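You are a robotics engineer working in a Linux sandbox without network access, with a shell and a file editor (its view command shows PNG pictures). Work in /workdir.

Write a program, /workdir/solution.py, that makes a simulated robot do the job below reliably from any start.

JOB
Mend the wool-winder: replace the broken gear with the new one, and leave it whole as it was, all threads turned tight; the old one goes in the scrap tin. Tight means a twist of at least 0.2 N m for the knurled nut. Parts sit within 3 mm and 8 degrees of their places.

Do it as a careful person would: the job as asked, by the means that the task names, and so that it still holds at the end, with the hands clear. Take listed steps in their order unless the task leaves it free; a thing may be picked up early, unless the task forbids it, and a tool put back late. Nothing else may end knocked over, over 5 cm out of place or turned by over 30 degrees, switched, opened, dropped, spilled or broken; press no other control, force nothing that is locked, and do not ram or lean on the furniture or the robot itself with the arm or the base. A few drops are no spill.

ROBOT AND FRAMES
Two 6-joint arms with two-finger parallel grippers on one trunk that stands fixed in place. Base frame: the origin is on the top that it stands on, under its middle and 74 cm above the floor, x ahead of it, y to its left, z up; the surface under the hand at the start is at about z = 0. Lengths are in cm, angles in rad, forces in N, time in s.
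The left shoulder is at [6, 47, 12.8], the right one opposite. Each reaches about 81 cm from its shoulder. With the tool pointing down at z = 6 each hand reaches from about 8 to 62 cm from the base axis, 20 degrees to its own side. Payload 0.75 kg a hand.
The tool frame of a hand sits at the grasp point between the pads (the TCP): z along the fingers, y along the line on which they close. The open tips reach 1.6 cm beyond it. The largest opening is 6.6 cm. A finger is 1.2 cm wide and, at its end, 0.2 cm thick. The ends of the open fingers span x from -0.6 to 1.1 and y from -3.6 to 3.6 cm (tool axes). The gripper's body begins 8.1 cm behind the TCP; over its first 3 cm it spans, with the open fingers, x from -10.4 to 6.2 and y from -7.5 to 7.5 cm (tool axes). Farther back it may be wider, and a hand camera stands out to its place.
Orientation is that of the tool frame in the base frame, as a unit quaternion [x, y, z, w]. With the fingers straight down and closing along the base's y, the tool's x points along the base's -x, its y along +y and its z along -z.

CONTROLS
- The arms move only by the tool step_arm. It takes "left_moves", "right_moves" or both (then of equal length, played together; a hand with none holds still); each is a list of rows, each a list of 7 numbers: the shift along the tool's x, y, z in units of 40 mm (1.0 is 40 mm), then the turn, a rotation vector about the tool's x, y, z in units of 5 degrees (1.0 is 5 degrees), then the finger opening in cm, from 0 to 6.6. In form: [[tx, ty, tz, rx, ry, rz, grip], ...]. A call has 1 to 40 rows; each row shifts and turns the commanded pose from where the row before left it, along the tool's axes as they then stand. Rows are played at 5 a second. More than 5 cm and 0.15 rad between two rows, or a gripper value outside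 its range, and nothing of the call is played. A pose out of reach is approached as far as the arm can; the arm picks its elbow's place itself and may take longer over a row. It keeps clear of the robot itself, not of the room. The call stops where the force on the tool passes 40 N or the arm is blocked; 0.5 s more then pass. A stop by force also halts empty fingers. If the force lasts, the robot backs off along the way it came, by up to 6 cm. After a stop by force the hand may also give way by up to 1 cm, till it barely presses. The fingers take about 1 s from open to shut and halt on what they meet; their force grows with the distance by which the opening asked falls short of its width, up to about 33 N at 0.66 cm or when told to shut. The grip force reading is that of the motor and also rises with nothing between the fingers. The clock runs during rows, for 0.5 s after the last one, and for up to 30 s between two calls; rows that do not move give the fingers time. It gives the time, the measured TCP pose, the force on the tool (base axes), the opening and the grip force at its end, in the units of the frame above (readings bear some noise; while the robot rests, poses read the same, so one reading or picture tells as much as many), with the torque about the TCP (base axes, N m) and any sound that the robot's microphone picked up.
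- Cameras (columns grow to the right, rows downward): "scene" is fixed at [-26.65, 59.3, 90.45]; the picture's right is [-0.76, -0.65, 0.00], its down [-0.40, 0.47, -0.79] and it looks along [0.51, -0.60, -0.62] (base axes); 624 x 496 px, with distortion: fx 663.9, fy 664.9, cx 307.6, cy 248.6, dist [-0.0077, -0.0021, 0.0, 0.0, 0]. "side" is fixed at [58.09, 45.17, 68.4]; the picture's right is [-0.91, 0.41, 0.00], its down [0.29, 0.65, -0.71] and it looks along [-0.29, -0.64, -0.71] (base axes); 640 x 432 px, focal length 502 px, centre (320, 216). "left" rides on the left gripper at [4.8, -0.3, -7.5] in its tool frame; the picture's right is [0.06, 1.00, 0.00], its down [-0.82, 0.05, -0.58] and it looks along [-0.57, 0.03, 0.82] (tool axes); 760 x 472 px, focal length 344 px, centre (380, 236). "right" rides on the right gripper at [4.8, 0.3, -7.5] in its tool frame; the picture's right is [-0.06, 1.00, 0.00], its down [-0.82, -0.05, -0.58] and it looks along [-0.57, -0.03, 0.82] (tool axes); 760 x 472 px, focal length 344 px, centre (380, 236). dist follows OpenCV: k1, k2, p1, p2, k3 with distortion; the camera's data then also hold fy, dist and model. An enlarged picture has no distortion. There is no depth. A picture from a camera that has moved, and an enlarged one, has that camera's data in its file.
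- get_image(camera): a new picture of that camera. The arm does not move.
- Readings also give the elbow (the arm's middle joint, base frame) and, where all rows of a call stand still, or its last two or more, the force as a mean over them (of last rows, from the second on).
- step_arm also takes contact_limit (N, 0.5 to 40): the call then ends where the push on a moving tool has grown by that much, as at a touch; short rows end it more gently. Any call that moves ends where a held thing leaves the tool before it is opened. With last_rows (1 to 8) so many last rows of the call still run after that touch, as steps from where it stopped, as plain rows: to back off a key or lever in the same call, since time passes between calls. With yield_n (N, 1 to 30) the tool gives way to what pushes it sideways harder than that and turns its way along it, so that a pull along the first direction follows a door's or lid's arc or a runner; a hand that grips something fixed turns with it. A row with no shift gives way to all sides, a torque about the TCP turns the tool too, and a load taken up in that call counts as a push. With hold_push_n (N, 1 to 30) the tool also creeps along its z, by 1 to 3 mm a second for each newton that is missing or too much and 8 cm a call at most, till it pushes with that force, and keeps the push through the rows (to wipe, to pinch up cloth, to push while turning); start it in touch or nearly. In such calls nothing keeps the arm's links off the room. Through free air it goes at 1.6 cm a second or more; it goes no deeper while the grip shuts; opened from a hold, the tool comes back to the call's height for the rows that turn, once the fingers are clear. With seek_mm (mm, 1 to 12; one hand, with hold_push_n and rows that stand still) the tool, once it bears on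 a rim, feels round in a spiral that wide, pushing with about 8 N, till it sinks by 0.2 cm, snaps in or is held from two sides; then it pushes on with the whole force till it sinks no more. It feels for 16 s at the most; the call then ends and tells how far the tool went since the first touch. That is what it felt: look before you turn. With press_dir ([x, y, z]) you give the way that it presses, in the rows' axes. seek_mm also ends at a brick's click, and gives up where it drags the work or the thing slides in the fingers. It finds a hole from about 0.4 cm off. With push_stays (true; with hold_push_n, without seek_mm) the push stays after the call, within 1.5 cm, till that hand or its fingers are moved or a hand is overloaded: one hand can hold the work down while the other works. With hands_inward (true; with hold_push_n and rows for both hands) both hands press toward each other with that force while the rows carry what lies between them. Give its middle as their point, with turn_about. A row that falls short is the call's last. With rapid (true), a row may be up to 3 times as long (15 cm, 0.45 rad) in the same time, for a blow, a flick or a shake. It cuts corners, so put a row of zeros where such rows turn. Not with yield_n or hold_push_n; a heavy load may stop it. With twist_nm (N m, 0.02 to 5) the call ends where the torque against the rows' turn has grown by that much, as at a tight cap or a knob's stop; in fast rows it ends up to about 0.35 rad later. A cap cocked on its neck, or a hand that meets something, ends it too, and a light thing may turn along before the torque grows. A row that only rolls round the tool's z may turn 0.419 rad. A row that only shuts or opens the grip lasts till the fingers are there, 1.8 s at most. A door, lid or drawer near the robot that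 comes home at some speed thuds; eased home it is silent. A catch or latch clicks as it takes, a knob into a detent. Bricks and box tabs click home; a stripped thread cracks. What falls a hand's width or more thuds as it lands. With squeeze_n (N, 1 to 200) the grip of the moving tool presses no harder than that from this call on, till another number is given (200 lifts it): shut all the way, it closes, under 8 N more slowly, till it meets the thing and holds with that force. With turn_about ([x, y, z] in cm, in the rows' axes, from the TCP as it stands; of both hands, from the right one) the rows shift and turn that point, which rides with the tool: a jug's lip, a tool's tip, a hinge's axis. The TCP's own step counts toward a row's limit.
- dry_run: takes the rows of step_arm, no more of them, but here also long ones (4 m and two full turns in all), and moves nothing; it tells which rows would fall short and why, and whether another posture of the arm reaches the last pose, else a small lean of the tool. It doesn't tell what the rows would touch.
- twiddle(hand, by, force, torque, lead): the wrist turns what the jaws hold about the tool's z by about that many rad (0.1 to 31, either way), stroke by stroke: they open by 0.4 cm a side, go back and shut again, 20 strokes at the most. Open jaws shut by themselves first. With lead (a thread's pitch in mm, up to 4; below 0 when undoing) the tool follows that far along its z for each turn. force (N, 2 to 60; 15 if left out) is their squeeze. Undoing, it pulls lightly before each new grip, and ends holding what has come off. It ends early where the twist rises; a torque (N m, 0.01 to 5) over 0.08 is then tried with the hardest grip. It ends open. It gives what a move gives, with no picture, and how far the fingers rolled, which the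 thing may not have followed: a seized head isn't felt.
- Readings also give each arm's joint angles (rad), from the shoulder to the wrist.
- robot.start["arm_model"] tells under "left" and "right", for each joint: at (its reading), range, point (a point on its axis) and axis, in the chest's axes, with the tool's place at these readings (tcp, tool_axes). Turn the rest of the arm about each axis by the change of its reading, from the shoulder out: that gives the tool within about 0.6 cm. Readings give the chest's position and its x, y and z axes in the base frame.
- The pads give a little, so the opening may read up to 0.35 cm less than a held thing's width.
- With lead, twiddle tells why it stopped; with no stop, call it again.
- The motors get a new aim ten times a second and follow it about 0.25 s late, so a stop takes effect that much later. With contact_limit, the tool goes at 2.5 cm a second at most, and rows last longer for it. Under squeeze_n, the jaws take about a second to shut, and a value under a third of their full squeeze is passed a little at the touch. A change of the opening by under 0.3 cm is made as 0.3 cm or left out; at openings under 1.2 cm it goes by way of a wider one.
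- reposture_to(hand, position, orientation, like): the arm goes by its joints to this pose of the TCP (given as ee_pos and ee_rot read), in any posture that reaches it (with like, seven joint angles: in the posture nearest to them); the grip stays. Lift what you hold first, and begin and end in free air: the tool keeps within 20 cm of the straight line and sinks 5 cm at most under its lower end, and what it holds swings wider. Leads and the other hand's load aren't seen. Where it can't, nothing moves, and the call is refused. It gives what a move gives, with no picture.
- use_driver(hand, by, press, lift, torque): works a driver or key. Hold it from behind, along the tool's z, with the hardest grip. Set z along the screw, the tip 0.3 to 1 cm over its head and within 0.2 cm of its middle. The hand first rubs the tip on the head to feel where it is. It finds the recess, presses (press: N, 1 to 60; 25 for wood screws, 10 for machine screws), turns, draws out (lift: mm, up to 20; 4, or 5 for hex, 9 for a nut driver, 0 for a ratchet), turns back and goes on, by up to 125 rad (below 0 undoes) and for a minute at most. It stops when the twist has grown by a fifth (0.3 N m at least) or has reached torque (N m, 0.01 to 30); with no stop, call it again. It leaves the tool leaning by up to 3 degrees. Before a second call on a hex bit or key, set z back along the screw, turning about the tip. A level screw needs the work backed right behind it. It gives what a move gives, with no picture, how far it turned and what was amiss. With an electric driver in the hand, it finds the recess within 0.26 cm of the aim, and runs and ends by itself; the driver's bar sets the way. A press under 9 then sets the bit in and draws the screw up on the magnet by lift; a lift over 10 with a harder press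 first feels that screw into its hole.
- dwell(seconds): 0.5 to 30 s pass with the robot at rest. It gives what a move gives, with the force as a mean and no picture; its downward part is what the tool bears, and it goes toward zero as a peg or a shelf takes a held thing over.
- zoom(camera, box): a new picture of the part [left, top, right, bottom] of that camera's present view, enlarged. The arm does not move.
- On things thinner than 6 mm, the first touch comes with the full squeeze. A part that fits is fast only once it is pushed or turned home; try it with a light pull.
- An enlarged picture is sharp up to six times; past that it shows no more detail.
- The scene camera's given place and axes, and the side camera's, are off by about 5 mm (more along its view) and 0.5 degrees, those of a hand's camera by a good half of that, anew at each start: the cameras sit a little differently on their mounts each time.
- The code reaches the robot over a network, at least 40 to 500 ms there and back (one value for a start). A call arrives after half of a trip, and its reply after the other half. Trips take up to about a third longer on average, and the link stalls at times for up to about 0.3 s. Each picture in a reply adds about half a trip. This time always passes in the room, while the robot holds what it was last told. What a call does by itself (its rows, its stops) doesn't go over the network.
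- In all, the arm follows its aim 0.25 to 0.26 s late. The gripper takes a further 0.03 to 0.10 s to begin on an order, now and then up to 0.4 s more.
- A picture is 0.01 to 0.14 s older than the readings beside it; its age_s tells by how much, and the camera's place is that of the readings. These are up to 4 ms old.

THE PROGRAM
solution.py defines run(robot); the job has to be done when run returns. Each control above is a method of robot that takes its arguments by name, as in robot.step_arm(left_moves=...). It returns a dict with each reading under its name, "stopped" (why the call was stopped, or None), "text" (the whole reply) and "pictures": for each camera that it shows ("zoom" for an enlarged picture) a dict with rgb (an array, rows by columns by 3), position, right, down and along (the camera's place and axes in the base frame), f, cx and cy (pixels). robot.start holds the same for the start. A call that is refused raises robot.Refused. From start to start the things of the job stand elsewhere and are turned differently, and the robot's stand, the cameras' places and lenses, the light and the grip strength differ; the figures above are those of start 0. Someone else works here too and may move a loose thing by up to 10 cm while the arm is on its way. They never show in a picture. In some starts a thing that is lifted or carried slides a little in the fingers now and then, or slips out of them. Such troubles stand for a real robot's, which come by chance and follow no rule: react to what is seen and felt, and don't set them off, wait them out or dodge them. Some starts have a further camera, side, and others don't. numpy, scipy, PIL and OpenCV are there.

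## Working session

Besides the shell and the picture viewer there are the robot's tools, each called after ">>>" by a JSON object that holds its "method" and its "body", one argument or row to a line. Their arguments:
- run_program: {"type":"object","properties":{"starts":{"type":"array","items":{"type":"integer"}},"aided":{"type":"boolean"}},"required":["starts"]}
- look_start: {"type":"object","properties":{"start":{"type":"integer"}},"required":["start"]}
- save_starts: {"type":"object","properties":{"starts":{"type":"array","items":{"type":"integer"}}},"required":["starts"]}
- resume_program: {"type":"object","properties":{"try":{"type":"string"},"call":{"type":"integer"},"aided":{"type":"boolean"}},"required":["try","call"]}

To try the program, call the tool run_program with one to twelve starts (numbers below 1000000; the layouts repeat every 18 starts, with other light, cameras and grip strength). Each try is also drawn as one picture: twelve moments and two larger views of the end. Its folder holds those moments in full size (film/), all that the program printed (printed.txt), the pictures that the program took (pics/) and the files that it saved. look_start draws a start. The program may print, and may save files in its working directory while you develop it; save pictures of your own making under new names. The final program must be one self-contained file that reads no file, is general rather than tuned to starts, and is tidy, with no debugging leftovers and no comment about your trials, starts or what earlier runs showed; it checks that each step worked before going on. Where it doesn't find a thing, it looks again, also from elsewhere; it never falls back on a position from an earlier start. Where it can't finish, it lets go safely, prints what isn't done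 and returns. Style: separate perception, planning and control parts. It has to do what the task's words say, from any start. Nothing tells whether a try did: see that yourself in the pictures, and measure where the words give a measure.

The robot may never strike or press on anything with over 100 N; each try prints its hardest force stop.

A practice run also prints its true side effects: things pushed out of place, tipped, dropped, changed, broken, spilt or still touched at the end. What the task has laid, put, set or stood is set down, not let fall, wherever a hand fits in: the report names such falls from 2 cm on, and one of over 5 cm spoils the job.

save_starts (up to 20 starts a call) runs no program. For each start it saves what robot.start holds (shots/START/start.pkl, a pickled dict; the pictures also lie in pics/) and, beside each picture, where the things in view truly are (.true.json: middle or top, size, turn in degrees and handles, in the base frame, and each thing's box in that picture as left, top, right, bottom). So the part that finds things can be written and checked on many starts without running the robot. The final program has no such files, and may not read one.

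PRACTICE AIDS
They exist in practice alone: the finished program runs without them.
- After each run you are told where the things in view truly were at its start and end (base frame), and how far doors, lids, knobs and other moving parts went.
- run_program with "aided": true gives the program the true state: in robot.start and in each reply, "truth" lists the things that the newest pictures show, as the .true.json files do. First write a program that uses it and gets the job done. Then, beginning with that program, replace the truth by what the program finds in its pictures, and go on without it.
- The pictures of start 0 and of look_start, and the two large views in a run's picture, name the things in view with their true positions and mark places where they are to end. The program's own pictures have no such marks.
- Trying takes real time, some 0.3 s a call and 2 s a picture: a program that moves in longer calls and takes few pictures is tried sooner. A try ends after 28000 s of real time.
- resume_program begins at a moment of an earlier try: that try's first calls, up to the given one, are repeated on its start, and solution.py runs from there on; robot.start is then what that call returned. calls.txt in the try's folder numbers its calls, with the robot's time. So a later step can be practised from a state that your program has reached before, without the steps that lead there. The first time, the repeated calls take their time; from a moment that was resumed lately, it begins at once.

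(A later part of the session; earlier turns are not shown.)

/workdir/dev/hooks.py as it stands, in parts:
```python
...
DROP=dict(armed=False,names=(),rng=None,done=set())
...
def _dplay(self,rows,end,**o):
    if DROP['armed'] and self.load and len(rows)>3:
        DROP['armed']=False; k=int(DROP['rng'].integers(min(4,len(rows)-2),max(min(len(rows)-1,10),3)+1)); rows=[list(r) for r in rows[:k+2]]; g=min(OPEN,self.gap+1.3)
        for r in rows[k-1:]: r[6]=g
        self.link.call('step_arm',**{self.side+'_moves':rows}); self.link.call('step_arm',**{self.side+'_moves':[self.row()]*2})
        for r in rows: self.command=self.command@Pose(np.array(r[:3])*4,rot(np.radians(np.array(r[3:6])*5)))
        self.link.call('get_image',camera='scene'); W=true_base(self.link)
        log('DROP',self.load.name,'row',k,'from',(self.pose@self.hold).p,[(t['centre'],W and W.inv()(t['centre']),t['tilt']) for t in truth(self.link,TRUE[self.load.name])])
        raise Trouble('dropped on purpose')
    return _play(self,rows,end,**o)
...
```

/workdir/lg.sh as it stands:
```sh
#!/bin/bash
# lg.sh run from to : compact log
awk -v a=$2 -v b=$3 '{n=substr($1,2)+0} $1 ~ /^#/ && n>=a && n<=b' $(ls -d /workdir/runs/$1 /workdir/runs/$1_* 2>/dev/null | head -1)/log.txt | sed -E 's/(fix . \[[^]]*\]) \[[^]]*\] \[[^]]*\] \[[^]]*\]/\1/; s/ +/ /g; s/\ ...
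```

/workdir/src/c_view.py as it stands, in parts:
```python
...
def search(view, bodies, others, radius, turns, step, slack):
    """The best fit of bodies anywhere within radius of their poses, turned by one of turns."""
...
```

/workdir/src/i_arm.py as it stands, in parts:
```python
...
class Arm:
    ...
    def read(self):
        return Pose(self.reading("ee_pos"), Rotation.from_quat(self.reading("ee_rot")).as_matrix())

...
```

View /workdir/v/a.png

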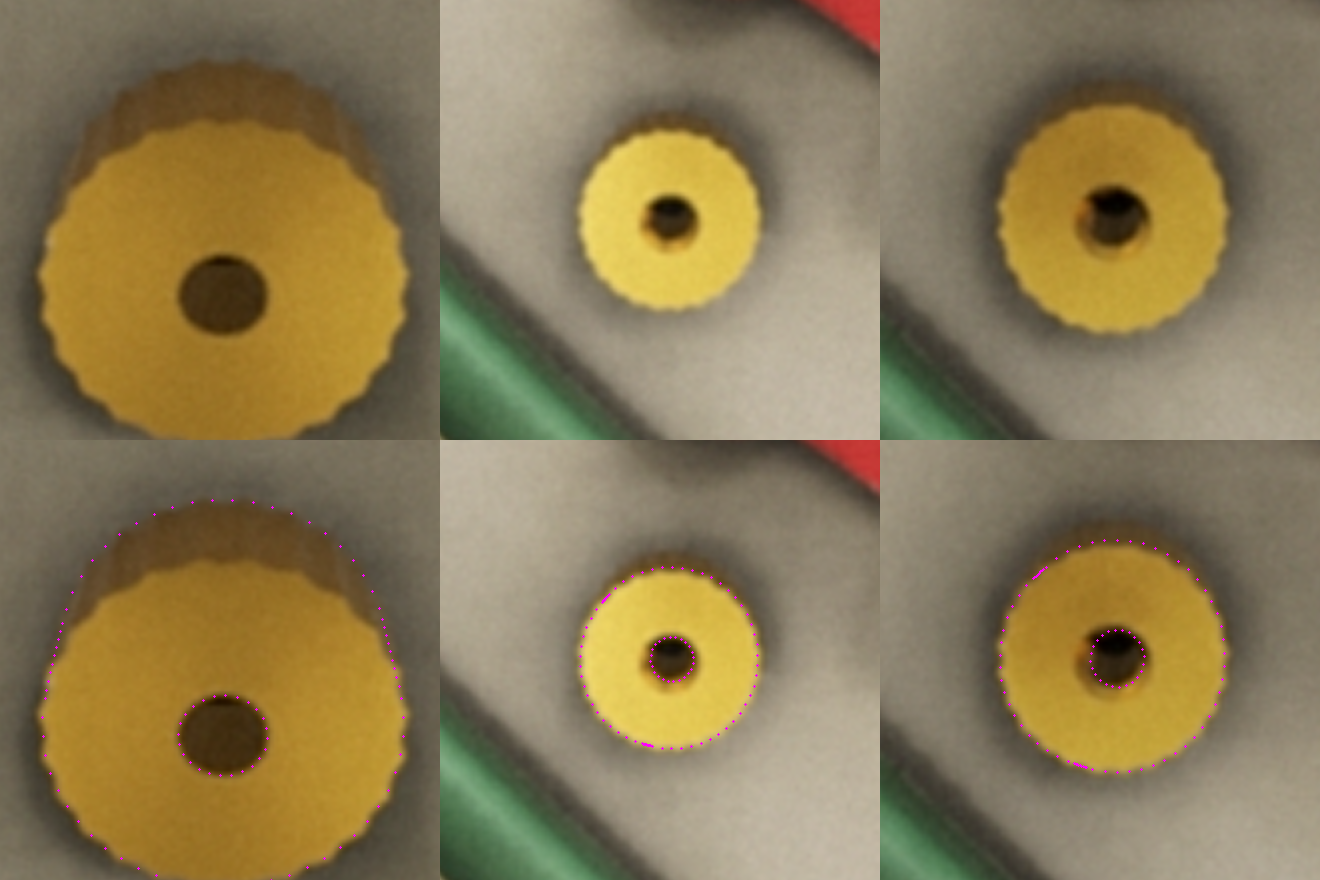

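```bash
cd /workdir && cat > ev.sh <<'E'
#!/bin/bash
./lg.sh $1 ${2:-0} ${3:-99999} 400 | python3 -c "
import sys,re
last='';prev=None;n=0
for l in sys.stdin:
    l=l.rstrip()
    m=re.search(r'est-true (\[.*?\]) true_in_W (\[.*?\]).*tilt \d+/(\d+)',l)
    if m: last='err%s W%s t%s'%m.groups()
    if not re.search(r'STEP|DROP|FOUND|TROUBLE| take |SLIP |!!',l) or 'on purpose' in l or 'heard' in l and 'None' in l: continue
    if 'FOUND' in l: l=re.sub(r'\[.*?\] ','',l)+' '+last
    if 'DROP' in l: l=re.sub(r'\(\[[^]]*\], array','',l); l=re.sub(r'row \d+ from \[\S+ \S+ (\S+) ?\]',r'z\1',l)
    if ' take ' in l: l=re.sub(r'\[.*?\] ?','',l)
    l=re.sub(r'(\d\.\d)\d',r'\1',l).replace(' ]',']')
    k=re.sub(r'[-\d. ]','',l)
    if k==prev: n+=1; continue
    if n: print('   x%d'%n)
    prev=k;n=0; print(l[:${4:-130}])
"
E
./ev.sh 030_start1 | head -120
```

```text
#14 FOUND new gear board lean 0 err[0.0 -0.0 -0.1] W[20.5 5.6 1.5] t0
#14 STEP ('cone', 'board')
#14 take cone from seat right pitch 0 -> board 
#41 DROP cone z6.3 [([7.0, 12.5, 2.7]), 95)]
#45 FOUND cone astray lean 96 err[-0.0 0.0 0.0] W[7.0 12.5 2.7] t95
#45 take cone from astray right pitch 70 -> board ODD w3.5 aside -0.5 pick -27 put +53 tilt 17
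#83 FOUND cone board lean 0 err[0. 0.0 0.0] W[12.1 13.4 4.4] t0
#83 STEP ('guide', 'holder')
#83 take guide from seat right pitch 0 -> holder 
#124 STEP ('turntable', 'board')
#124 take turntable from seat right pitch 0 -> board 
#166 DROP turntable z8.7 [([10.5, -4.1, 5.9]), 44)]
#170 FOUND turntable astray lean 44 err[-0.0 0.0 0.1] W[10.5 -4.1 5.9] t44
#170 take turntable from astray right pitch 50 -> board ODD w2.0 aside 0.0 pick +6 put +44 tilt 6
#202 FOUND turntable board lean 7 err[-0.1 0.2 0.1] W[21.6 -3.8 2.9] t0
#202 STEP ('crank', 'board')
#202 take crank from seat left pitch 23 -> board 
#249 DROP crank z7.8 [([-10.7, 9.6, 2.]), 89)]
#254 FOUND crank astray lean 93 err[-0.0 0.0 -0.0] W[-10.7 9.6 2.] t89
#254 take crank from astray right pitch 70 -> board ODD w1.7 aside 0.0 pick -23 put +47 tilt 23
#301 FOUND crank board lean 0 err[-0.1 -0.0 -0.0] W[-2.0 11.5 2.7] t0
#301 STEP ("crank's nut", 'board')
#301 take crank's nut from seat right pitch 0 -> board 
#385 STEP ("guide's nut", 'board')
#385 take guide's nut from seat right pitch 0 -> board 
#466 DROP guide's nut z5.4 [([-13.3, 9.4, 1.6]), 0), ([16.8, 7.6, 2.2]), 90)]
#470 FOUND guide's nut astray lean 92 err[0.2 -0.0 0.3] W[16.8 7.6 2.2] t90
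#470 take guide's nut from astray right pitch 80 -> board ODD w2.5 aside 0.0 pick -12 put +40 tilt 40
#500 FOUND guide's nut astray lean 18 err[0.1 0.2 -0.0] W[23.1 13.7 1.6] t180
#500 take guide's nut from astray right pitch 20 -> board ODD w2.5 aside 0.0 pick +2 put +14 tilt 6
#545 FOUND guide's nut astray lean 19 err[0.1 0.2 -0.1] W[22.2 14.0 1.6] t180
#545 take guide's nut from astray right pitch 20 -> board ODD w2.5 aside 0.0 pick +2 put +14 tilt 6
#584 FOUND guide's nut astray lean 23 err[0.1 0.2 0.0] W[22.4 13.9 1.6] t180
#584 take guide's nut from astray right pitch 20 -> board ODD w2.5 aside 0.0 pick -4 put +14 tilt 6
#623 FOUND guide's nut astray lean 18 err[0.0 0.2 -0.0] W[22.5 14.2 1.6] t180
#623 take guide's nut from astray right pitch 20 -> board ODD w2.5 aside 0.0 pick +2 put +14 tilt 6
#658 FOUND guide's nut astray lean 18 err[0.2 0.2 -0.0] W[22.3 13.9 1.6] t180
#658 take guide's nut from astray right pitch 20 -> board ODD w2.5 aside 0.0 pick +3 put +14 tilt 6
#693 FOUND guide's nut astray lean 18 err[0.0 0.2 -0.0] W[22.3 13.9 1.6] t180
#693 take guide's nut from astray right pitch 20 -> board ODD w2.5 aside 0.0 pick +3 put +14 tilt 6
#730 FOUND guide's nut astray lean 19 err[0.1 0.3 -0.1] W[22.6 14.2 1.6] t180
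#730 take guide's nut from astray right pitch 20 -> board ODD w2.5 aside 0.0 pick +1 put +14 tilt 6
#769 FOUND guide's nut astray lean 19 err[0.1 0.2 -0.0] W[22.4 13.8 1.6] t180
#769 take guide's nut from astray right pitch 20 -> board ODD w2.5 aside 0.0 pick +3 put +14 tilt 6
#807 FOUND guide's nut astray lean 19 err[0.1 0.3 -0.1] W[22.3 13.9 1.6] t180
#807 take guide's nut from astray right pitch 20 -> board ODD w2.5 aside 0.0 pick +1 put +14 tilt 6
#847 FOUND guide's nut astray lean 19 err[0.0 0.2 -0.0] W[22.2 13.8 1.6] t180
#847 take guide's nut from astray right pitch 20 -> board ODD w2.5 aside 0.0 pick +3 put +14 tilt 6
#882 FOUND guide's nut astray lean 19 err[0.1 0.3 -0.1] W[22.5 14.2 1.6] t180
#882 take guide's nut from astray right pitch 20 -> board ODD w2.5 aside 0.0 pick +1 put +14 tilt 6
#919 FOUND guide's nut astray lean 19 err[0.1 0.3 -0.0] W[22.2 13.8 1.6] t180
#919 take guide's nut from astray right pitch 20 -> board ODD w2.5 aside 0.0 pick +1 put +14 tilt 6
#953 FOUND guide's nut astray lean 19 err[0.0 0.2 -0.1] W[22.2 13.7 1.6] t180
#953 take guide's nut from astray right pitch 20 -> board ODD w2.5 aside 0.0 pick +3 put +14 tilt 6
#986 FOUND guide's nut astray lean 19 err[0.0 0.2 -0.0] W[22.3 13.8 1.6] t180
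#986 take guide's nut from astray right pitch 20 -> board ODD w2.5 aside 0.0 pick +3 put +14 tilt 6
#1019 FOUND guide's nut astray lean 18 err[0.0 0.3 -0.0] W[22.5 14.0 1.6] t180
#1019 take guide's nut from astray right pitch 20 -> board ODD w2.5 aside 0.0 pick +3 put +14 tilt 6
#1055 FOUND guide's nut astray lean 20 err[0.0 0.3 -0.1] W[22.2 13.9 1.6] t180
#1055 take guide's nut from astray right pitch 20 -> board ODD w2.5 aside 0.0 pick +2 put +14 tilt 6
#1090 FOUND guide's nut astray lean 19 err[0.0 0.2 -0.1] W[22.3 13.7 1.6] t180
#1090 take guide's nut from astray right pitch 20 -> board ODD w2.5 aside 0.0 pick +3 put +14 tilt 6
#1122 FOUND guide's nut astray lean 19 err[0.0 0.2 -0.0] W[22.3 13.8 1.6] t180
#1122 take guide's nut from astray right pitch 20 -> board ODD w2.5 aside 0.0 pick +3 put +14 tilt 6
#1157 FOUND guide's nut astray lean 19 err[0.1 0.2 -0.0] W[22.6 14.2 1.6] t180
#1157 take guide's nut from astray right pitch 20 -> board ODD w2.5 aside 0.0 pick +1 put +14 tilt 6
#1188 FOUND guide's nut astray lean 19 err[0.0 0.3 -0.1] W[22.6 14.1 1.6] t180
#1188 take guide's nut from astray right pitch 20 -> board ODD w2.5 aside 0.0 pick +1 put +14 tilt 6
#1223 FOUND guide's nut astray lean 19 err[0.1 0.3 -0.1] W[22.6 14.1 1.6] t180
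#1223 take guide's nut from astray right pitch 20 -> board ODD w2.5 aside 0.0 pick +2 put +14 tilt 6
#1259 FOUND guide's nut astray lean 19 err[0.0 0.2 -0.0] W[22.2 14.1 1.6] t180
#1259 take guide's nut from astray right pitch 20 -> board ODD w2.5 aside 0.0 pick +3 put +14 tilt 6
#1296 FOUND guide's nut astray lean 19 err[0.0 0.3 -0.0] W[22.3 13.8 1.6] t180
#1296 take guide's nut from astray right pitch 20 -> board ODD w2.5 aside 0.0 pick +1 put +14 tilt 6
#1326 FOUND guide's nut astray lean 19 err[0.1 0.3 -0.1] W[22.3 13.9 1.6] t180
#1326 take guide's nut from astray right pitch 20 -> board ODD w2.5 aside 0.0 pick +1 put +14 tilt 6
#1360 FOUND guide's nut astray lean 19 err[0.1 0.2 -0.1] W[22.6 14.2 1.6] t180
#1360 take guide's nut from astray right pitch 20 -> board ODD w2.5 aside 0.0 pick +3 put +14 tilt 6
#1393 FOUND guide's nut astray lean 18 err[0.1 0.2 -0.1] W[22.5 14.2 1.6] t180
#1393 take guide's nut from astray right pitch 20 -> board ODD w2.5 aside 0.0 pick +2 put +14 tilt 6
#1432 FOUND guide's nut astray lean 19 err[0.1 0.4 -0.1] W[22.6 13.7 1.6] t180
#1432 take guide's nut from astray right pitch 20 -> board ODD w2.5 aside 0.0 pick +2 put +14 tilt 6
#1442 TROUBLE in reach_for the fingers do not get round the guide's nut []
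#1442 STEPFAIL
#1444 STEP ('bridge', 'board')
#1444 take bridge from seat right pitch 0 -> board 
#1468 DROP bridge z11.2 [([11.3, 3.8, 2.9]), 0)]
#1472 FOUND bridge astray lean 2 err[-0.0 0.0 -0.1] W[11.3 3.8 2.9] t0
#1472 take bridge from astray right pitch 0 -> board ODD w3.1 aside 0.0 pick -2 put -0 tilt 0
#1502 FOUND bridge board lean 0 err[-0.1 0.0 0.0] W[29.1 7.0 1.3] t0
#1502 STEP ('broken gear', 'tin')
#1502 take broken gear from seat right pitch 0 -> board 
#1536 take broken gear from board left pitch 0 -> tin 
#1574 STEP ('new gear', 'seat')
#1574 take new gear from board right pitch 0 -> seat 
#1597 DROP new gear z9.9 [([13.1, 3.9, 3.1]), 0)]
#1601 FOUND new gear astray lean 1 err[0.0 -0.0 -0.0] W[13.1 3.9 3.1] t0
#1601 take new gear from astray right pitch 0 -> board ODD w5.2 aside 0.0 pick +1 put -0 tilt 0
#1631 FOUND new gear board lean 0 err[0.0 0.0 0.0] W[20.9 5.0 1.5] t0
#1631 take new gear from board right pitch 0 -> seat 
#1668 STEP ('bridge', 'seat')
#1668 take bridge from board right pitch 0 -> seat 
#1686 DROP bridge z12.2 [([26.7, 6.4, 1.3]), 0)]
#1690 FOUND bridge board lean 0 err[0.0 0.1 0.1] W[26.7 6.4 1.3] t0
#1690 take bridge from board right pitch 0 -> seat 
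#1730 STEP ("crank's nut", 'seat')
#1730 take crank's nut from board right pitch 0 -> seat 
#1772 STEP ("guide's nut", 'seat')
#1772 take guide's nut from astray right pitch 20 -> board ODD w2.5 aside 0.0 pick +8 put +14 tilt 6
#1809 FOUND guide's nut astray lean 19 err[-0.1 0.3 -0.1] W[22.5 12.3 1.6] t180
#1809 take guide's nut from astray right pitch 20 -> board ODD w2.5 aside 0.0 pick +2 put +14 tilt 6
#1853 FOUND guide's nut astray lean 19 err[-0.1 0.4 -0.2] W[22.6 12.3 1.6] t180
#1853 take guide's nut from astray right pitch 20 -> board ODD w2.5 aside 0.0 pick +3 put +14 tilt 6
#1885 FOUND guide's nut astray lean 19 err[-0.2 0.4 -0.1] W[22.6 12.2 1.6] t180
#1885 take guide's nut from astray right pitch 20 -> board ODD w2.5 aside 0.0 pick +3 put +14 tilt 6
#1919 FOUND guide's nut astray lean 18 err[-0.1 0.3 -0.1] W[22.7 12.6 1.6] t180
#1919 take guide's nut from astray right pitch 20 -> board ODD w2.5 aside 0.0 pick +3 put +14 tilt 6
#1954 FOUND guide's nut astray lean 18 err[-0.1 0.3 -0.2] W[22.6 12.3 1.6] t180
#1954 take guide's nut from astray right pitch 20 -> board ODD w2.5 aside 0.0 pick +2 put +14 tilt 6
#1996 FOUND guide's nut astray lean 18 err[-0.3 0.3 -0.1] W[23.0 12.5 1.6] t180
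```

```bash
cd /workdir && python3 - <<'E'
s=open('/workdir/ev.sh').read()
s=s.replace("""    if k==prev: n+=1; continue
    if n: print('   x%d'%n)
    prev=k;n=0; print(l[:${4:-130}])
""","""    if 'STEP (' in l: seen={}; pend=[l]; continue
    if ' take ' in l and 'ODD' not in l and pend: continue
    seen[k]=seen.get(k,0)+1
    if seen[k]>2: n+=1; continue
    if n: print('   ..%d'%n)
    for p in pend: print(p)
    pend=[];n=0; print(l[:${4:-130}])
""").replace("last='';","last='';seen={};pend=[];")
open('/workdir/ev.sh','w').write(s)
E
for s in 2 3 4 5; do echo "=== $s"; ./ev.sh 030_start$s 0 9999 118; done
```

```text
=== 2
#14 FOUND new gear board lean 0 err[0.2 -0.9 -0.2] W[30.8 14.7 1.5] t0
#53 STEP ('guide', 'holder')
#71 DROP guide z6.0 [([24.3, 15.8 , 1.8]), 89)]
#75 FOUND guide astray lean 82 err[0.2 -0.1 -0.3] W[24.3 15.8 1.8] t89
#75 take guide from astray right pitch 50 -> holder ODD w1.6 aside 0.0 pick -32 put +50 tilt 0
#128 FOUND guide holder lean 0 err[0.2 -0.1 -0.2] W[28.7 22.3 5.6] t0
#183 STEP ('crank', 'board')
#222 DROP crank z8.7 [([-6.6, 8.7, 2.]), 89)]
#226 FOUND crank astray lean 92 err[0.0 0.0 -0.0] W[-6.6 8.7 2.] t89
#226 take crank from astray left pitch 80 -> board ODD w1.7 aside 0.0 pick +15 put -57 tilt 23
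#267 FOUND crank board lean 0 err[-0.0 -0.0 -0.1] W[-19.0 2.6 2.7] t0
#569 STEP ('bridge', 'seat')
#586 DROP bridge z10.2 [([6.3, 5.7, 2.7]), 17)]
#592 FOUND bridge astray lean 16 err[0.0 0.0 0.0] W[6.3 5.7 2.7] t17
#592 take bridge from astray right pitch 0 -> board ODD w3.1 aside 0.0 pick +16 put +0 tilt 0
#630 FOUND bridge board lean 0 err[0.1 0.0 -0.2] W[24.5 9.5 1.3] t0
#630 take bridge from board right pitch 0 -> seat 
#767 STEP ("crank's nut", 'tight')
#826 !! step_arm {'twist_nm': 0.1} | stopped in row 8 (left hand): the torque grew by the amount asked;  |
#836 STEP ("guide's nut", 'tight')
#899 !! step_arm {'twist_nm': 0.1} | stopped in row 8 (right hand): the torque grew by the amount asked;  |
#960 STEP ('crank', 'seat')
#981 DROP crank z10.1 [([-20.3, 6.1, 2.]), 89)]
#985 FOUND crank astray lean 93 err[0.0 0.0 0.0] W[-20.3 6.1 2.] t89
#985 take crank from astray left pitch 70 -> board ODD w1.7 aside 0.0 pick +23 put -59 tilt 11
#1018 FOUND crank board lean 0 err[0.1 0.0 -0.1] W[-22.0 8.3 2.7] t0
#1018 take crank from board left pitch 0 -> seat 
#1053 STEP ('turntable', 'seat')
#1092 DROP turntable z8.6 [([17.8 , 11.6, 2.9]), 0)]
#1096 FOUND turntable board lean 7 err[0.0 0.1 -0.0] W[17.8 11.6 2.9] t0
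#1096 take turntable from board right pitch 0 -> seat 
#1141 STEP ('cone', 'seat')
#1164 DROP cone z13.3 [([12.6, 0.2, 8.5]), 0)]
#1168 FOUND cone astray lean 0 err[-9.7 -0.2 2.7] W[12.6 0.2 8.5] t0
#1168 take cone from astray right pitch 0 -> board ODD w3.3 aside 0.0 pick -0 put +0 tilt 0
#1182 TROUBLE in watch a thing is not where it was []
#1188 FOUND cone astray lean 0 err[2.0 -0.9 5.6] W[12.7 0.3 8.5] t0
#1188 take cone from astray right pitch 0 -> board ODD w3.3 aside 0.0 pick -0 put +0 tilt 0
#1194 TROUBLE in watch a thing is not where it was []
#1278 TROUBLE in hunt a thing is nowhere to be seen []
   ..1
#1286 take cone from astray right pitch 0 -> board ODD w3.3 aside 0.0 pick +0 put +0 tilt 0
   ..1
#1299 STEPFAIL
=== 3
#14 FOUND new gear board lean 0 err[-0.0 -0.3 -0.0] W[31.0 2.8 1.5] t0
#111 STEP ('turntable', 'board')
#152 DROP turntable z7.4 [([12.1, -11.1, 2.5]), 108)]
#158 FOUND turntable astray lean 77 err[-0.3 0.3 0.9] W[12.1 -11.1 2.5] t108
#158 take turntable from astray left pitch 60 -> board ODD w2.0 aside 0.0 pick +17 put -48 tilt 12
#160 TROUBLE in watch a thing is not where it was []
#164 FOUND turntable astray lean 78 err[-0.3 0.3 1.0] W[12.1 -11.1 2.5] t108
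#164 take turntable from astray left pitch 60 -> board ODD w2.0 aside 0.0 pick -18 put +49 tilt 11
#166 TROUBLE in watch a thing is not where it was []
   ..1
#170 take turntable from astray right pitch 90 -> board ODD w2.0 aside 0.0 pick +25 put -56 tilt 34
   ..1
#217 take turntable from astray right pitch 10 -> board ODD w2.0 aside 0.0 pick +2 put -10 tilt 0
   ..18
#562 FOUND turntable board lean 7 err[-0.0 0.0 -0.1] W[36.3 -6.2 2.9] t0
#562 STEP ('crank', 'board')
#608 DROP crank z7.5 [([-9.3 , 8.9, 2.]), 90)]
#612 FOUND crank astray lean 92 err[0.0 0.1 -0.0] W[-9.3 8.9 2.] t90
#612 take crank from astray left pitch 80 -> board ODD w1.7 aside 0.0 pick +15 put -57 tilt 23
#641 FOUND crank board lean 0 err[0.0 -0.0 -0.0] W[-13.3 12.3 2.7] t0
#641 STEP ("crank's nut", 'board')
#705 DROP crank's nut z8.7 [([-9.3, 4.4, 3.8]), 90), ([8.1, -0.0, 5.6]), 0)]
#709 FOUND crank's nut astray lean 87 err[-0.0 0.1 -0.0] W[-9.3 4.4 3.8] t90
#709 take crank's nut from astray left pitch 60 -> board ODD w2.5 aside 0.0 pick +27 put -48 tilt 12
#751 FOUND crank's nut board lean 0 err[0.1 -0.1 -0.0] W[26.7 -7.2 1.6] t0
#751 STEP ("guide's nut", 'board')
#839 DROP guide's nut z10.2 [([26.6, -7.3, 1.6]), 0), ([8.8, 7.4, 1.6]), 0)]
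#843 FOUND guide's nut astray lean 24 err[0.2 0.1 -0.2] W[8.8 7.4 1.6] t0
#843 take guide's nut from astray left pitch 0 -> board ODD w2.5 aside -0.5 pick +24 put -0 tilt 0
#848 TROUBLE in watch a thing is not where it was []
#854 FOUND guide's nut astray lean 17 err[0.2 0.1 -0.3] W[8.8 7.4 1.6] t0
#854 take guide's nut from astray left pitch 10 -> board ODD w2.5 aside 0.5 pick -19 put -10 tilt 0
#858 TROUBLE in watch a thing is not where it was []
   ..1
#864 take guide's nut from astray left pitch 10 -> board ODD w2.5 aside 0.5 pick -19 put -10 tilt 0
   ..2
#874 take guide's nut from astray left pitch 10 -> board ODD w2.5 aside -0.5 pick +21 put +10 tilt 0
   ..1
#924 take guide's nut from astray left pitch 10 -> board ODD w2.5 aside 0.0 pick -9 put +10 tilt 0
   ..1
#960 take guide's nut from astray left pitch 10 -> board ODD w2.5 aside 0.0 pick -7 put +10 tilt 0
#987 TROUBLE in put something is in the way of the guide's nut []
#987 STEPFAIL
#1020 STEP ('broken gear', 'tin')
#1041 DROP broken gear z10.2 [([-1.4, 5.0, 3.1]), 0)]
#1045 FOUND broken gear astray lean 1 err[-0.0 -0.1 0.0] W[-1.4 5.0 3.1] t0
#1045 take broken gear from astray left pitch 0 -> board ODD w5.2 aside 0.0 pick -1 put +0 tilt 0
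#1073 FOUND broken gear board lean 0 err[0.1 -0.1 -0.0] W[24.9 -1.2 1.5] t0
#1073 take broken gear from board left pitch 0 -> tin 
#1117 STEP ('new gear', 'seat')
#1136 DROP new gear z9.3 [([16.2, 1.0, 2.8]), 11)]
#1140 FOUND new gear astray lean 11 err[0.0 0.1 -0.0] W[16.2 1.0 2.8] t11
#1140 take new gear from astray left pitch 10 -> board ODD w5.2 aside 0.0 pick +2 put -10 tilt 0
#1185 FOUND new gear board lean 0 err[0.3 -0.0 0.0] W[27. -0.0 1.5] t0
#1185 take new gear from board left pitch 11 -> seat 
#1277 STEP ("crank's nut", 'seat')
#1295 DROP crank's nut z5.7 [([18.2, -6.2, 1.6]), 0), ([10.3, 15.0, 1.6]), 0)]
#1299 FOUND crank's nut board lean 0 err[0.3 0.2 0.0] W[18.2 -6.2 1.6] t0
#1299 take crank's nut from board left pitch 0 -> seat 
#1374 STEP ("guide's nut", 'seat')
#1378 FOUND guide's nut astray lean 20 err[0.0 0.1 -0.1] W[10.2 15.0 1.6] t0
#1378 take guide's nut from astray left pitch 20 -> board ODD w2.5 aside 0.0 pick +2 put +14 tilt 6
#1418 FOUND guide's nut astray lean 15 err[-0.1 0.0 -0.3] W[20.5 -6.5 1.6] t0
#1418 take guide's nut from astray right pitch 10 -> board ODD w2.5 aside 0.0 pick -5 put +10 tilt 0
#1453 FOUND guide's nut board lean 0 err[0.2 -0.0 -0.1] W[28.7 -1.1 1.6] t0
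#1453 take guide's nut from board right pitch 0 -> board 
#1492 take guide's nut from board left pitch 0 -> seat 
#1548 STEP ("crank's nut", 'tight')
#1598 !! step_arm {'twist_nm': 0.1} | stopped in row 5 (left hand): the torque grew by the amount asked;  |
#1607 STEP ("guide's nut", 'tight')
#1666 !! step_arm {'twist_nm': 0.1} | stopped in row 10 (left hand): the torque grew by the amount asked;  |
#1768 STEP ('turntable', 'seat')
#1791 DROP turntable z9.4 [([24.6, -3.3, 2.9]), 0)]
#1796 FOUND turntable board lean 8 err[-0.0 0.2 0.2] W[24.6 -3.3 2.9] t0
#1796 take turntable from board left pitch 0 -> seat 
#1875 !! step_arm {} | stopped in row 4 (left hand): the force on the tool passed its limit at 40 N (the readings are 
#1875 TROUBLE in wiggle stopped in row 4 (left hand): the force on the tool passed its limit at 40 N (the readings are
#1883 take turntable from seat left pitch 0 -> seat 
#1913 TROUBLE in take the turntable does not come free 
#1917 take turntable from seat left pitch 0 -> seat 
#1945 TROUBLE in take the turntable does not come free 
   ..2
#1975 STEPFAIL
=== 4
#14 FOUND new gear board lean 0 err[0.6 -0.1 0.2] W[18.8 2.6 1.5] t0
#14 STEP ('cone', 'board')
#40 DROP cone z8.6 [([10.8, 12.3, 2.7]), 95)]
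#44 FOUND cone astray lean 97 err[0.0 -0.1 0.1] W[10.8 12.3 2.7] t95
#44 take cone from astray right pitch 60 -> board ODD w3.5 aside 0.0 pick +37 put -49 tilt 11
#86 FOUND cone board lean 0 err[0.0 -0.1 -0.0] W[9.1 12.7 4.4] t0
#248 STEP ("crank's nut", 'board')
#322 DROP crank's nut z2.9 [([-20.6, -0.5 , 1.6]), 0), ([8.0, 0.0, 5.6]), 0)]
#326 FOUND crank's nut astray lean 20 err[0.2 0.0 -0.3] W[-20.6 -0.5 1.6] t0
#326 take crank's nut from astray left pitch 20 -> board ODD w2.5 aside 0.0 pick +8 put +14 tilt 6
#341 TROUBLE in reach_for the fingers do not get round the crank's nut []
#343 take crank's nut from astray left pitch 20 -> board ODD w2.5 aside 0.5 pick +2 put +14 tilt 6
#377 FOUND crank's nut astray lean 19 err[0.1 0.2 -0.3] W[-29.3 -2.0 1.6] t0
   ..7
#513 FOUND crank's nut board lean 0 err[0.2 0.2 -0.3] W[-29.2 -2.1 1.6] t0
#513 STEP ("guide's nut", 'board')
#579 DROP guide's nut z7.3 [([-29.3, -2.0, 1.6]), 0), ([1.6, 2.7, 3.8]), 90)]
#583 FOUND guide's nut astray lean 89 err[-0.3 0.2 -1.2] W[1.6 2.7 3.8] t90
#583 take guide's nut from astray right pitch 70 -> board ODD w2.5 aside 0.0 pick +19 put -53 tilt 17
#598 TROUBLE in reach_for the fingers do not get round the guide's nut []
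#600 take guide's nut from astray right pitch 70 -> board ODD w2.5 aside 0.5 pick -21 put +41 tilt 29
#602 TROUBLE in watch a thing is not where it was []
#608 FOUND guide's nut astray lean 90 err[-0.3 0.2 -1.1] W[1.6 2.7 3.8] t90
#608 take guide's nut from astray right pitch 70 -> board ODD w2.5 aside 0.0 pick +20 put -53 tilt 17
#624 TROUBLE in reach_for the fingers do not get round the guide's nut []
#626 take guide's nut from astray right pitch 40 -> board ODD w2.5 aside 0.0 pick -51 put +34 tilt 6
#628 TROUBLE in watch a thing is not where it was []
#628 STEPFAIL
#628 STEP ('bridge', 'board')
#649 DROP bridge z12.7 [([19.6, 6.3, 5.1]), 16)]
#653 FOUND bridge astray lean 16 err[0.0 0.0 0.1] W[19.6 6.3 5.1] t16
#653 take bridge from astray right pitch 10 -> board ODD w3.1 aside 0.0 pick -6 put +10 tilt 0
#686 FOUND bridge board lean 0 err[-0.0 0.0 0.1] W[24.1 20.0 1.3] t0
#846 STEP ("crank's nut", 'seat')
#864 DROP crank's nut z9.5 [([-20.7, -0.9, 1.6]), 0), ([1.8, 2.7, 3.8]), 90)]
#868 FOUND crank's nut astray lean 19 err[0.2 0.0 -0.2] W[-20.7 -0.9 1.6] t0
#868 take crank's nut from astray left pitch 20 -> board ODD w2.5 aside 0.0 pick +3 put +14 tilt 6
#907 FOUND crank's nut astray lean 18 err[0.2 0.0 -0.2] W[-21.1 -4.0 1.6] t0
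#907 take crank's nut from astray left pitch 20 -> board ODD w2.5 aside 0.0 pick +3 put +14 tilt 6
   ..59
#1924 STEPFAIL
=== 5
#14 FOUND new gear astray lean 13 err[-0.6 -0.1 0.0] W[0.4 -14.8 1.3] t15
#91 STEP ('turntable', 'board')
#135 DROP turntable z3.3 [([17.5, -9.8, 2.9]), 0)]
#139 FOUND turntable board lean 8 err[-0.0 0.0 0.1] W[17.5 -9.8 2.9] t0
#189 STEP ("crank's nut", 'board')
#263 DROP crank's nut z3.3 [([-18.3, 2.3, 1.6]), 0), ([8.1, -0.0, 5.6]), 0)]
#267 FOUND crank's nut astray lean 19 err[0.1 0.0 -0.3] W[-18.3 2.3 1.6] t0
#267 take crank's nut from astray left pitch 20 -> board ODD w2.5 aside 0.0 pick +3 put +14 tilt 6
#307 FOUND crank's nut astray lean 17 err[0.0 -0.0 -0.2] W[-30.1 6.5 1.6] t0
#307 take crank's nut from astray left pitch 20 -> board ODD w2.5 aside 0.0 pick +3 put +14 tilt 6
   ..59
#1346 STEPFAIL
#1346 STEP ("guide's nut", 'board')
#1420 DROP guide's nut z7.3 [([-30.6, 6.0, 1.6]), 0), ([11.3, 9.3, 1.6]), 0)]
#1424 FOUND guide's nut astray lean 17 err[-0.1 0.2 -0.3] W[11.3 9.3 1.6] t0
#1424 take guide's nut from astray right pitch 20 -> board ODD w2.5 aside 0.0 pick +3 put +20 tilt 0
#1461 FOUND guide's nut board lean 0 err[-0.0 0.2 -0.3] W[14.7 10.0 1.6] t0
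#1560 STEP ('new gear', 'seat')
#1560 take new gear from astray right pitch 10 -> board ODD w5.2 aside 0.0 pick -6 put +10 tilt 0
#1593 FOUND new gear board lean 0 err[0.1 -0.0 0.1] W[19.4 -0.7 1.5] t0
#1593 take new gear from board right pitch 0 -> seat 
#1634 STEP ('bridge', 'seat')
#1652 DROP bridge z14.9 [([25.3, 4.7, 1.3]), 0)]
#1656 FOUND bridge board lean 0 err[0.2 -0.0 0.0] W[25.3 4.7 1.3] t0
#1656 take bridge from board right pitch 11 -> seat 
#1745 STEP ("crank's nut", 'seat')
#1745 take crank's nut from astray left pitch 20 -> board ODD w2.5 aside 0.0 pick +4 put +14 tilt 6
#1776 FOUND crank's nut astray lean 16 err[0.2 0.1 -0.2] W[-30.2 6.3 1.6] t0
#1776 take crank's nut from astray left pitch 20 -> board ODD w2.5 aside 0.0 pick +4 put +14 tilt 6
#1808 FOUND crank's nut astray lean 16 err[0.1 0.0 -0.2] W[-30.3 6.3 1.6] t0
   ..76
#3086 STEPFAIL
```

```bash
cd /workdir && sed -i "s/or 'on purpose' in l/or 'on purpose' in l or 'twist_nm' in l/" ev.sh; for s in 7 9 10; do echo "=== $s"; ./ev.sh 030_start$s 15 9999 118 | grep -v "nut from astray.*pitch [12]0\|nut astray lean [12][0-9] .* t\(0\|180\)$\|take .* from board"; done
```

```text
=== 7
#35 DROP cone z5.5 [([41.9, 45.2, 1.8]), 95)]
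#106 TROUBLE in hunt a thing is nowhere to be seen []
#178 TROUBLE in hunt a thing is nowhere to be seen []
   ..2
#322 STEPFAIL
#322 STEP ('guide', 'holder')
#347 DROP guide z5.5 [([12.6, 14. , 1.8]), 89)]
#351 FOUND guide astray lean 67 err[0.3 -0.1 0.4] W[12.6 14. 1.8] t89
#351 take guide from astray right pitch 40 -> holder ODD w1.6 aside 0.0 pick -27 put +40 tilt 0
#353 TROUBLE in watch a thing is not where it was []
#357 FOUND guide astray lean 85 err[0.1 0.1 -0.6] W[12.6 14. 1.8] t89
#357 take guide from astray right pitch 90 -> astray ODD w1.6 aside 0.0 pick -5 put -5 tilt 85
   ..1
#396 take guide from astray right pitch 90 -> astray ODD w1.6 aside 0.0 pick -0 put -1 tilt 91
   ..9
#589 take guide from astray right pitch 40 -> holder ODD w1.6 aside 0.0 pick -50 put +40 tilt 0
#655 FOUND guide holder lean 0 err[0.2 -0.0 -0.1] W[18.7 18.1 5.6] t0
#709 STEP ('crank', 'board')
#754 DROP crank z2.2 [([-21.3, 1.4, 2.7]), 0)]
#760 FOUND crank board lean 0 err[-0.0 0.0 -0.0] W[-21.3 1.4 2.7] t0
#847 STEP ("guide's nut", 'board')
#922 DROP guide's nut z4.1 [([-29.7, -1.7, 1.6]), 0), ([16.5, -0.2, 1.6]), 0)]
#935 TROUBLE in reach_for the fingers do not get round the guide's nut []
   ..30
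#1554 FOUND guide's nut board lean 0 err[-0.0 0.2 -0.3] W[30.3 -2.1 1.6] t0
#1602 STEP ('broken gear', 'tin')
#1665 TROUBLE in watch a thing has been moved []
#1827 STEP ("guide's nut", 'seat')
#1844 DROP guide's nut z7.2 [([-11.9, -0.0, 6.2]), 0), ([21.5, -1.6, 1.6]), 0)]
#1848 take guide's nut from astray right pitch 30 -> board ODD w2.5 aside 0.0 pick +11 put +18 tilt 12
#1895 take guide's nut from astray right pitch 30 -> board ODD w2.5 aside 0.0 pick +11 put +18 tilt 12
   ..2
#1966 TROUBLE in line_up the hand does not come to rest where it should []
   ..3
#2019 TROUBLE in line_up the hand does not come to rest where it should []
   ..12
#2242 STEPFAIL
=== 9
#39 DROP cone z12.7 [([36.8, 27.4, 2.7]), 95)]
#112 TROUBLE in hunt a thing is nowhere to be seen []
#184 TROUBLE in hunt a thing is nowhere to be seen []
   ..2
#332 STEPFAIL
#557 STEP ("guide's nut", 'board')
#644 DROP guide's nut z6.8 [([-13.9, 9.3, 1.6]), 0), ([11.8, 0.9, 5.7]), 0)]
#648 FOUND guide's nut astray lean 1 err[-0.1 -0.2 -0.0] W[11.8 0.9 5.7] t0
#648 take guide's nut from astray right pitch 0 -> board ODD w2.5 aside 0.0 pick -1 put +0 tilt 0
   ..1
   ..4
#809 FOUND guide's nut board lean 0 err[-0.1 0.0 -0.3] W[21.5 4.5 1.6] t0
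#844 STEP ('broken gear', 'tin')
#877 DROP broken gear z8.8 [([-2.6, 3.6, 3.9]), 18)]
#881 FOUND broken gear astray lean 18 err[0.0 0.0 0.0] W[-2.6 3.6 3.9] t18
#881 take broken gear from astray left pitch 20 -> board ODD w5.2 aside 0.0 pick -13 put -14 tilt 6
#912 FOUND broken gear board lean 0 err[0.0 0.0 0.1] W[-5.5 10.5 1.5] t0
#944 STEP ('new gear', 'seat')
#960 DROP new gear z10.4 [([13.5, -4.7, 3.1]), 0)]
#964 FOUND new gear astray lean 0 err[0.0 -0.0 0.1] W[13.5 -4.7 3.1] t0
#964 take new gear from astray right pitch 0 -> board ODD w5.2 aside 0.0 pick +0 put +0 tilt 0
#997 FOUND new gear board lean 0 err[0.0 -0.1 0.1] W[21.5 -4.9 1.5] t0
#1037 STEP ('bridge', 'seat')
#1057 DROP bridge z11.6 [([28.4, -0.6, 6.2]), 21)]
#1061 FOUND bridge astray lean 21 err[0. -0.1 0.1] W[28.4 -0.6 6.2] t21
#1061 take bridge from astray right pitch 0 -> board ODD w3.1 aside 0.0 pick -21 put -0 tilt 0
#1090 FOUND bridge board lean 0 err[-0.0 -0.1 -0.0] W[30.9 0.4 1.3] t0
#1132 STEP ("crank's nut", 'seat')
#1147 DROP crank's nut z8.0 [([-8.5, 6.6, 2.2]), 90), ([21.5, 4.5, 1.6]), 0)]
#1151 FOUND crank's nut astray lean 91 err[-0.0 0.0 0.0] W[-8.5 6.6 2.2] t90
#1151 take crank's nut from astray left pitch 80 -> board ODD w2.5 aside 0.0 pick +11 put -51 tilt 29
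   ..1
   ..57
#2286 STEPFAIL
=== 10
#34 DROP cone z3.2 [([17.3 , 7.5, 4.4]), 0)]
#38 FOUND cone board lean 1 err[0.5 0.0 0.1] W[17.3 7.5 4.4] t0
#75 STEP ('turntable', 'board')
#113 DROP turntable z9.9 [([10.1, 9.6, 2.8]), 124)]
#117 FOUND turntable astray lean 124 err[0.0 -0.0 -0.0] W[10.1 9.6 2.8] t124
#117 take turntable from astray left pitch 80 -> board ODD w2.0 aside 0.0 pick -45 put +51 tilt 29
#120 TROUBLE in watch a thing is not where it was []
#125 FOUND turntable astray lean 124 err[0.0 -0.0 -0.0] W[10.1 9.6 2.8] t124
#125 take turntable from astray right pitch 100 -> board ODD w2.0 aside 0.0 pick +26 put -60 tilt 40
   ..1
#166 take turntable from astray right pitch 10 -> board ODD w2.0 aside 0.0 pick +1 put -10 tilt 0
#205 FOUND turntable board lean 8 err[-0.0 0.1 0.0] W[29.3 12.7 2.9] t0
#258 STEP ("crank's nut", 'board')
#325 DROP crank's nut z3.5 [([-20.2, -7.3, 2.2]), 90), ([8.1, 0.0, 5.6]), 0)]
#329 FOUND crank's nut astray lean 91 err[0.0 0.1 -0.0] W[-20.2 -7.3 2.2] t90
#329 take crank's nut from astray left pitch 80 -> board ODD w2.5 aside 0.0 pick +11 put -51 tilt 29
#394 FOUND crank's nut board lean 0 err[0.1 0.2 -0.1] W[-17.3 -8.0 1.6] t0
#484 STEP ('bridge', 'board')
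#513 DROP bridge z9.9 [([5.5 , 7.7, 1.3]), 180)]
#517 FOUND bridge astray lean 0 err[-0.0 0.0 -0.1] W[5.5 7.7 1.3] t180
#517 take bridge from astray right pitch 0 -> board ODD w3.1 aside 0.0 pick -0 put -0 tilt 0
#555 FOUND bridge board lean 0 err[-0.0 -0.0 -0.0] W[39.4 12.1 1.3] t180
#660 STEP ('bridge', 'seat')
#677 DROP bridge z10.9 [([26.4, 7.3, 1.3]), 0)]
#681 FOUND bridge astray lean 0 err[0.2 2.4 0.0] W[26.4 7.3 1.3] t0
#681 take bridge from astray right pitch 0 -> board ODD w3.1 aside 0.0 pick -0 put -0 tilt 0
#718 FOUND bridge board lean 0 err[0.6 0.1 0.0] W[38.2 7.9 1.3] t0
#808 STEP ("guide's nut", 'seat')
#829 DROP guide's nut z9.0 [([-11.9, 0.1, 6.2]), 0), ([21.2, 3.9, 1.6]), 180)]
   ..1
   ..17
   ..39
#1886 STEPFAIL
```

```bash
cd /workdir && for s in 11 14 8; do echo "=== $s"; ./ev.sh 030_start$s 15 9999 118 | grep -v "nut from astray.*pitch [12]0\|nut astray lean [12][0-9] .* t\(0\|180\)$\|take .* from board\|FOUND.*board lean 0\|STEP ("; done
```

```text
=== 11
#186 DROP crank z4.1 [([-18.0, 6.6, 2.7]), 0)]
#252 TROUBLE in lift_nut the crank's nut is still on its thread []
#256 take crank's nut from seat left pitch 0 -> board 
#418 DROP bridge z9.7 [([7.5, 4.0, 3.7]), 19)]
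#422 FOUND bridge astray lean 19 err[0. -0.0 -0.1] W[7.5 4.0 3.7] t19
#422 take bridge from astray right pitch 0 -> board ODD w3.1 aside 0.0 pick +19 put +0 tilt 0
#517 DROP new gear z8.2 [([4.4, 9.8, 1.5]), 0)]
#585 DROP bridge z12.1 [([22.4, 9.5, 1.3]), 0)]
#589 FOUND bridge board lean 2 err[-0.0 0.0 -0.1] W[22.4 9.5 1.3] t0
#702 DROP crank's nut z8.9 [([-19.3, 4.8, 2.2]), 90), ([10.8, 18.1, 1.6]), 0)]
#706 FOUND crank's nut astray lean 98 err[-0.4 0.2 -0.0] W[-19.3 4.8 2.2] t90
#706 take crank's nut from astray left pitch 70 -> board ODD w2.5 aside 0.0 pick +28 put -53 tilt 17
   ..1
   ..18
#1117 FOUND crank's nut board lean 4 err[-0.2 0.0 0.1] W[-31.0 7.2 1.6] t180
#1439 TROUBLE in watch a thing is not where it was []
#1443 FOUND crank astray lean 93 err[-0.7 0.0 0.2] W[-19.4 5.8 2.] t89
#1443 take crank from astray left pitch 70 -> board ODD w1.7 aside 0.0 pick -23 put +47 tilt 23
#1557 DROP turntable z11. [([-6.3, 9.8, 2.9]), 180)]
#1563 FOUND turntable astray lean 124 err[0.9 0.4 0.7] W[-6.3 9.8 2.9] t180
#1563 take turntable from astray right pitch 90 -> board ODD w2.0 aside 0.0 pick +35 put -56 tilt 34
#1566 TROUBLE in watch a thing is not where it was []
#1571 FOUND turntable astray lean 127 err[0.9 0.4 0.7] W[-6.3 9.8 2.9] t180
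#1571 take turntable from astray right pitch 90 -> board ODD w2.0 aside 0.0 pick -37 put +50 tilt 40
#1574 TROUBLE in watch a thing is not where it was []
   ..1
#1581 take turntable from astray right pitch 90 -> board ODD w2.0 aside 0.0 pick +35 put -56 tilt 34
   ..2
#1589 take turntable from astray right pitch 90 -> board ODD w2.0 aside 0.0 pick -35 put +50 tilt 40
   ..1
#1592 STEPFAIL
=== 14
#36 DROP cone z7.5 [([20.8, 6.1, 2.7]), 95)]
#40 FOUND cone astray lean 96 err[0.0 -0.0 0.0] W[20.8 6.1 2.7] t95
#40 take cone from astray right pitch 60 -> board ODD w3.5 aside 0.0 pick +36 put -48 tilt 12
#242 DROP crank z7. [([-17.9, 4.2, 2.]), 89)]
#246 FOUND crank astray lean 108 err[0.1 0.0 0.0] W[-17.9 4.2 2.] t89
#246 take crank from astray left pitch 70 -> board ODD w1.7 aside 0.0 pick +39 put -59 tilt 11
#359 !! step_arm {} | stopped in row 1 (left hand): the held thing left the tool;  |
#359 SLIP crank's nut part at [32.9 7.7 7.5] hand [32.9 7.7 9.4]
#360 SLIP truth scene [([32.1, 8.5, 6.3], array([-11.6, 0.1, 6.3]), 39), ([31.2, -11.2, 5.6], array([8.1, 0.0, 5.6]), 
#361 SLIP truth side [([32.1, 8.5, 6.3], array([-11.6, 0.1, 6.3]), 39), ([31.2, -11.2, 5.6], array([8.1, 0.0, 5.6]), 0
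#362 SLIP truth left [([32.1, 8.5, 6.3], array([-11.6, 0.1, 6.3]), 39), ([31.2, -11.2, 5.6], array([8.1, 0.0, 5.6]), 0
#364 DROP crank's nut z7.5 [([-11.6, 0.1, 6.3]), 39), ([8.1, 0.0, 5.6]), 0)]
#368 FOUND crank's nut astray lean 40 err[-0.0 0.1 0.1] W[-11.6 0.1 6.3] t39
#368 take crank's nut from astray left pitch 30 -> board ODD w2.5 aside 0.0 pick +10 put -24 tilt 6
#370 TROUBLE in watch a thing is not where it was []
#371 !! step_arm {} | None | left hand out of reach, approached as far as the arm can: row 5 (row 5: the arm is stretc
#375 FOUND crank's nut astray lean 40 err[0. 0.0 0.1] W[-11.6 0.1 6.3] t39
#375 take crank's nut from astray left pitch 50 -> board ODD w2.5 aside 0.0 pick -14 put -39 tilt 11
#527 DROP bridge z9.2 [([8.4, 5.8, 2.8]), 169)]
#531 FOUND bridge astray lean 11 err[-0.0 0.0 0.0] W[8.4 5.8 2.8] t169
#531 take bridge from astray right pitch 0 -> board ODD w3.1 aside 0.0 pick +11 put -0 tilt 0
#702 DROP bridge z10.4 [([26.6, 4.9, 1.3]), 0)]
#733 FOUND bridge astray lean 14 err[0.3 0.3 0.0] W[32.5 7.5 1.3] t0
#733 take bridge from astray right pitch 0 -> board ODD w3.1 aside -0.5 pick +14 put -0 tilt 0
#842 DROP crank's nut z8.8 [([-16.0, -2.5, 2.2]), 90), ([10. , 10.6, 1.6]), 0)]
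#846 FOUND crank's nut astray lean 97 err[-0.0 0.2 -0.4] W[-16.0 -2.5 2.2] t90
   ..1
   ..1
   ..1
   ..10
#1261 DROP guide's nut z7.4 [([-12.0, -0.1 , 6.2]), 180), ([9. , 7.1, 2.2]), 90)]
#1267 FOUND guide's nut astray lean 79 err[0. 0.1 -0.1] W[9. 7.1 2.2] t90
#1267 take guide's nut from astray right pitch 60 -> board ODD w2.5 aside 0.0 pick +19 put -48 tilt 12
   ..1
   ..8
#1497 !! step_arm {} | stopped in row 1 (right hand): the held thing left the tool;  |
#1497 SLIP guide's nut part at [41.0 -17.3 1.3] hand [41.2 -17.1 4.4]
#1498 SLIP truth scene [([31.6, 8.3, 6.2], array([-12.0, 0. , 6.2]), 180), ([40.1, -16.5, 1.6], array([12.2, 9.9, 1.6]
#1499 SLIP truth side [([31.6, 8.3, 6.2], array([-12.0, 0. , 6.2]), 180), ([40.1, -16.5, 1.6], array([12.2, 9.9, 1.6])
#1500 SLIP truth right [([31.6, 8.3, 6.2], array([-12.0, 0. , 6.2]), 180), ([40.1, -16.5, 1.6], array([12.2, 9.9, 1.6]
#1500 TROUBLE in travel stopped in row 1 (right hand): the held thing left the tool;  []
   ..10
#1987 DROP turntable z14.2 [([22.5, 2.2, 2.9]), 0)]
#1991 FOUND turntable astray lean 0 err[-0.1 0.4 0.2] W[22.5 2.2 2.9] t0
#1991 take turntable from astray right pitch 0 -> board ODD w2.0 aside 0.0 pick -0 put +0 tilt 0
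#2138 DROP cone z13.7 [([11.3, 4.1, 6.]), 0)]
#2142 FOUND cone astray lean 0 err[0.0 -0.0 0.0] W[11.3 4.1 6.] t0
#2142 take cone from astray right pitch 0 -> board ODD w3.5 aside 0.0 pick -0 put +0 tilt 0
=== 8
#37 DROP cone z7.7 [([19.8, 8.5, 2.7]), 95)]
#41 FOUND cone astray lean 95 err[0.5 -0.1 0.2] W[19.8 8.5 2.7] t95
#41 take cone from astray right pitch 60 -> board ODD w3.5 aside 0.0 pick +35 put -49 tilt 11
#223 DROP crank z9.6 [([-8.3, 8.3, 2.]), 89)]
#227 FOUND crank astray lean 91 err[0.0 0.0 -0.1] W[-8.3 8.3 2.] t89
#227 take crank from astray left pitch 70 -> board ODD w1.7 aside 0.0 pick -22 put +47 tilt 23
#462 !! step_arm {} | stopped in row 17 (right hand): the held thing left the tool;  |
#462 SLIP bridge part at [39.1 -38.8 9.3] hand [39.4 -38.9 11.1]
#463 SLIP truth scene [([39.2, -38.2, 1.3], array([38.1, 12.1, 1.3]), 180)]
#464 SLIP truth side [([39.2, -38.2, 1.3], array([38.1, 12.1, 1.3]), 180)]
#465 SLIP truth right [([39.2, -38.2, 1.3], array([38.1, 12.1, 1.3]), 180)]
#465 TROUBLE in travel stopped in row 17 (right hand): the held thing left the tool;  []
#528 TROUBLE in watch a thing has been moved []
#639 DROP crank's nut z4.5 [([-16.9, 15.0, 1.6]), 0), ([10.5, 9.8, 1.6]), 0)]
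#878 DROP guide z6.8 [([18.9, 14.5, 1.8]), 89)]
#882 FOUND guide astray lean 87 err[0.5 0.0 0.0] W[18.9 14.5 1.8] t89
#882 take guide from astray right pitch 60 -> holder ODD w1.6 aside 0.0 pick -28 put +60 tilt 0
#906 !! step_arm {} | stopped in row 4 (right hand): the held thing left the tool;  |
#906 SLIP guide part at [44.3 -26.2 3.4] hand [45.5 -18.6 6.3]
#907 SLIP truth scene [([43.4, -18.6, 1.8], array([18.3, 14.9, 1.8]), 89)]
#908 SLIP truth side [([43.4, -18.6, 1.8], array([18.3, 14.9, 1.8]), 89)]
#909 SLIP truth right [([43.4, -18.6, 1.8], array([18.3, 14.9, 1.8]), 89)]
#909 TROUBLE in travel stopped in row 4 (right hand): the held thing left the tool;  []
#913 FOUND guide astray lean 83 err[0.4 0.0 -0.3] W[18.3 14.9 1.8] t89
#913 take guide from astray right pitch 60 -> holder ODD w1.6 aside 0.0 pick -23 put +60 tilt 0
#968 FOUND guide holder lean 1 err[0.5 -0.0 0.0] W[33.9 20.4 5.6] t0
#968 take guide from holder right pitch 0 -> seat 
#1091 DROP turntable z10.8 [([1.8, 19.3, 2.9]), 0)]
#1175 DROP cone z8.8 [([23.8, 8.3, 4.4]), 0)]
```

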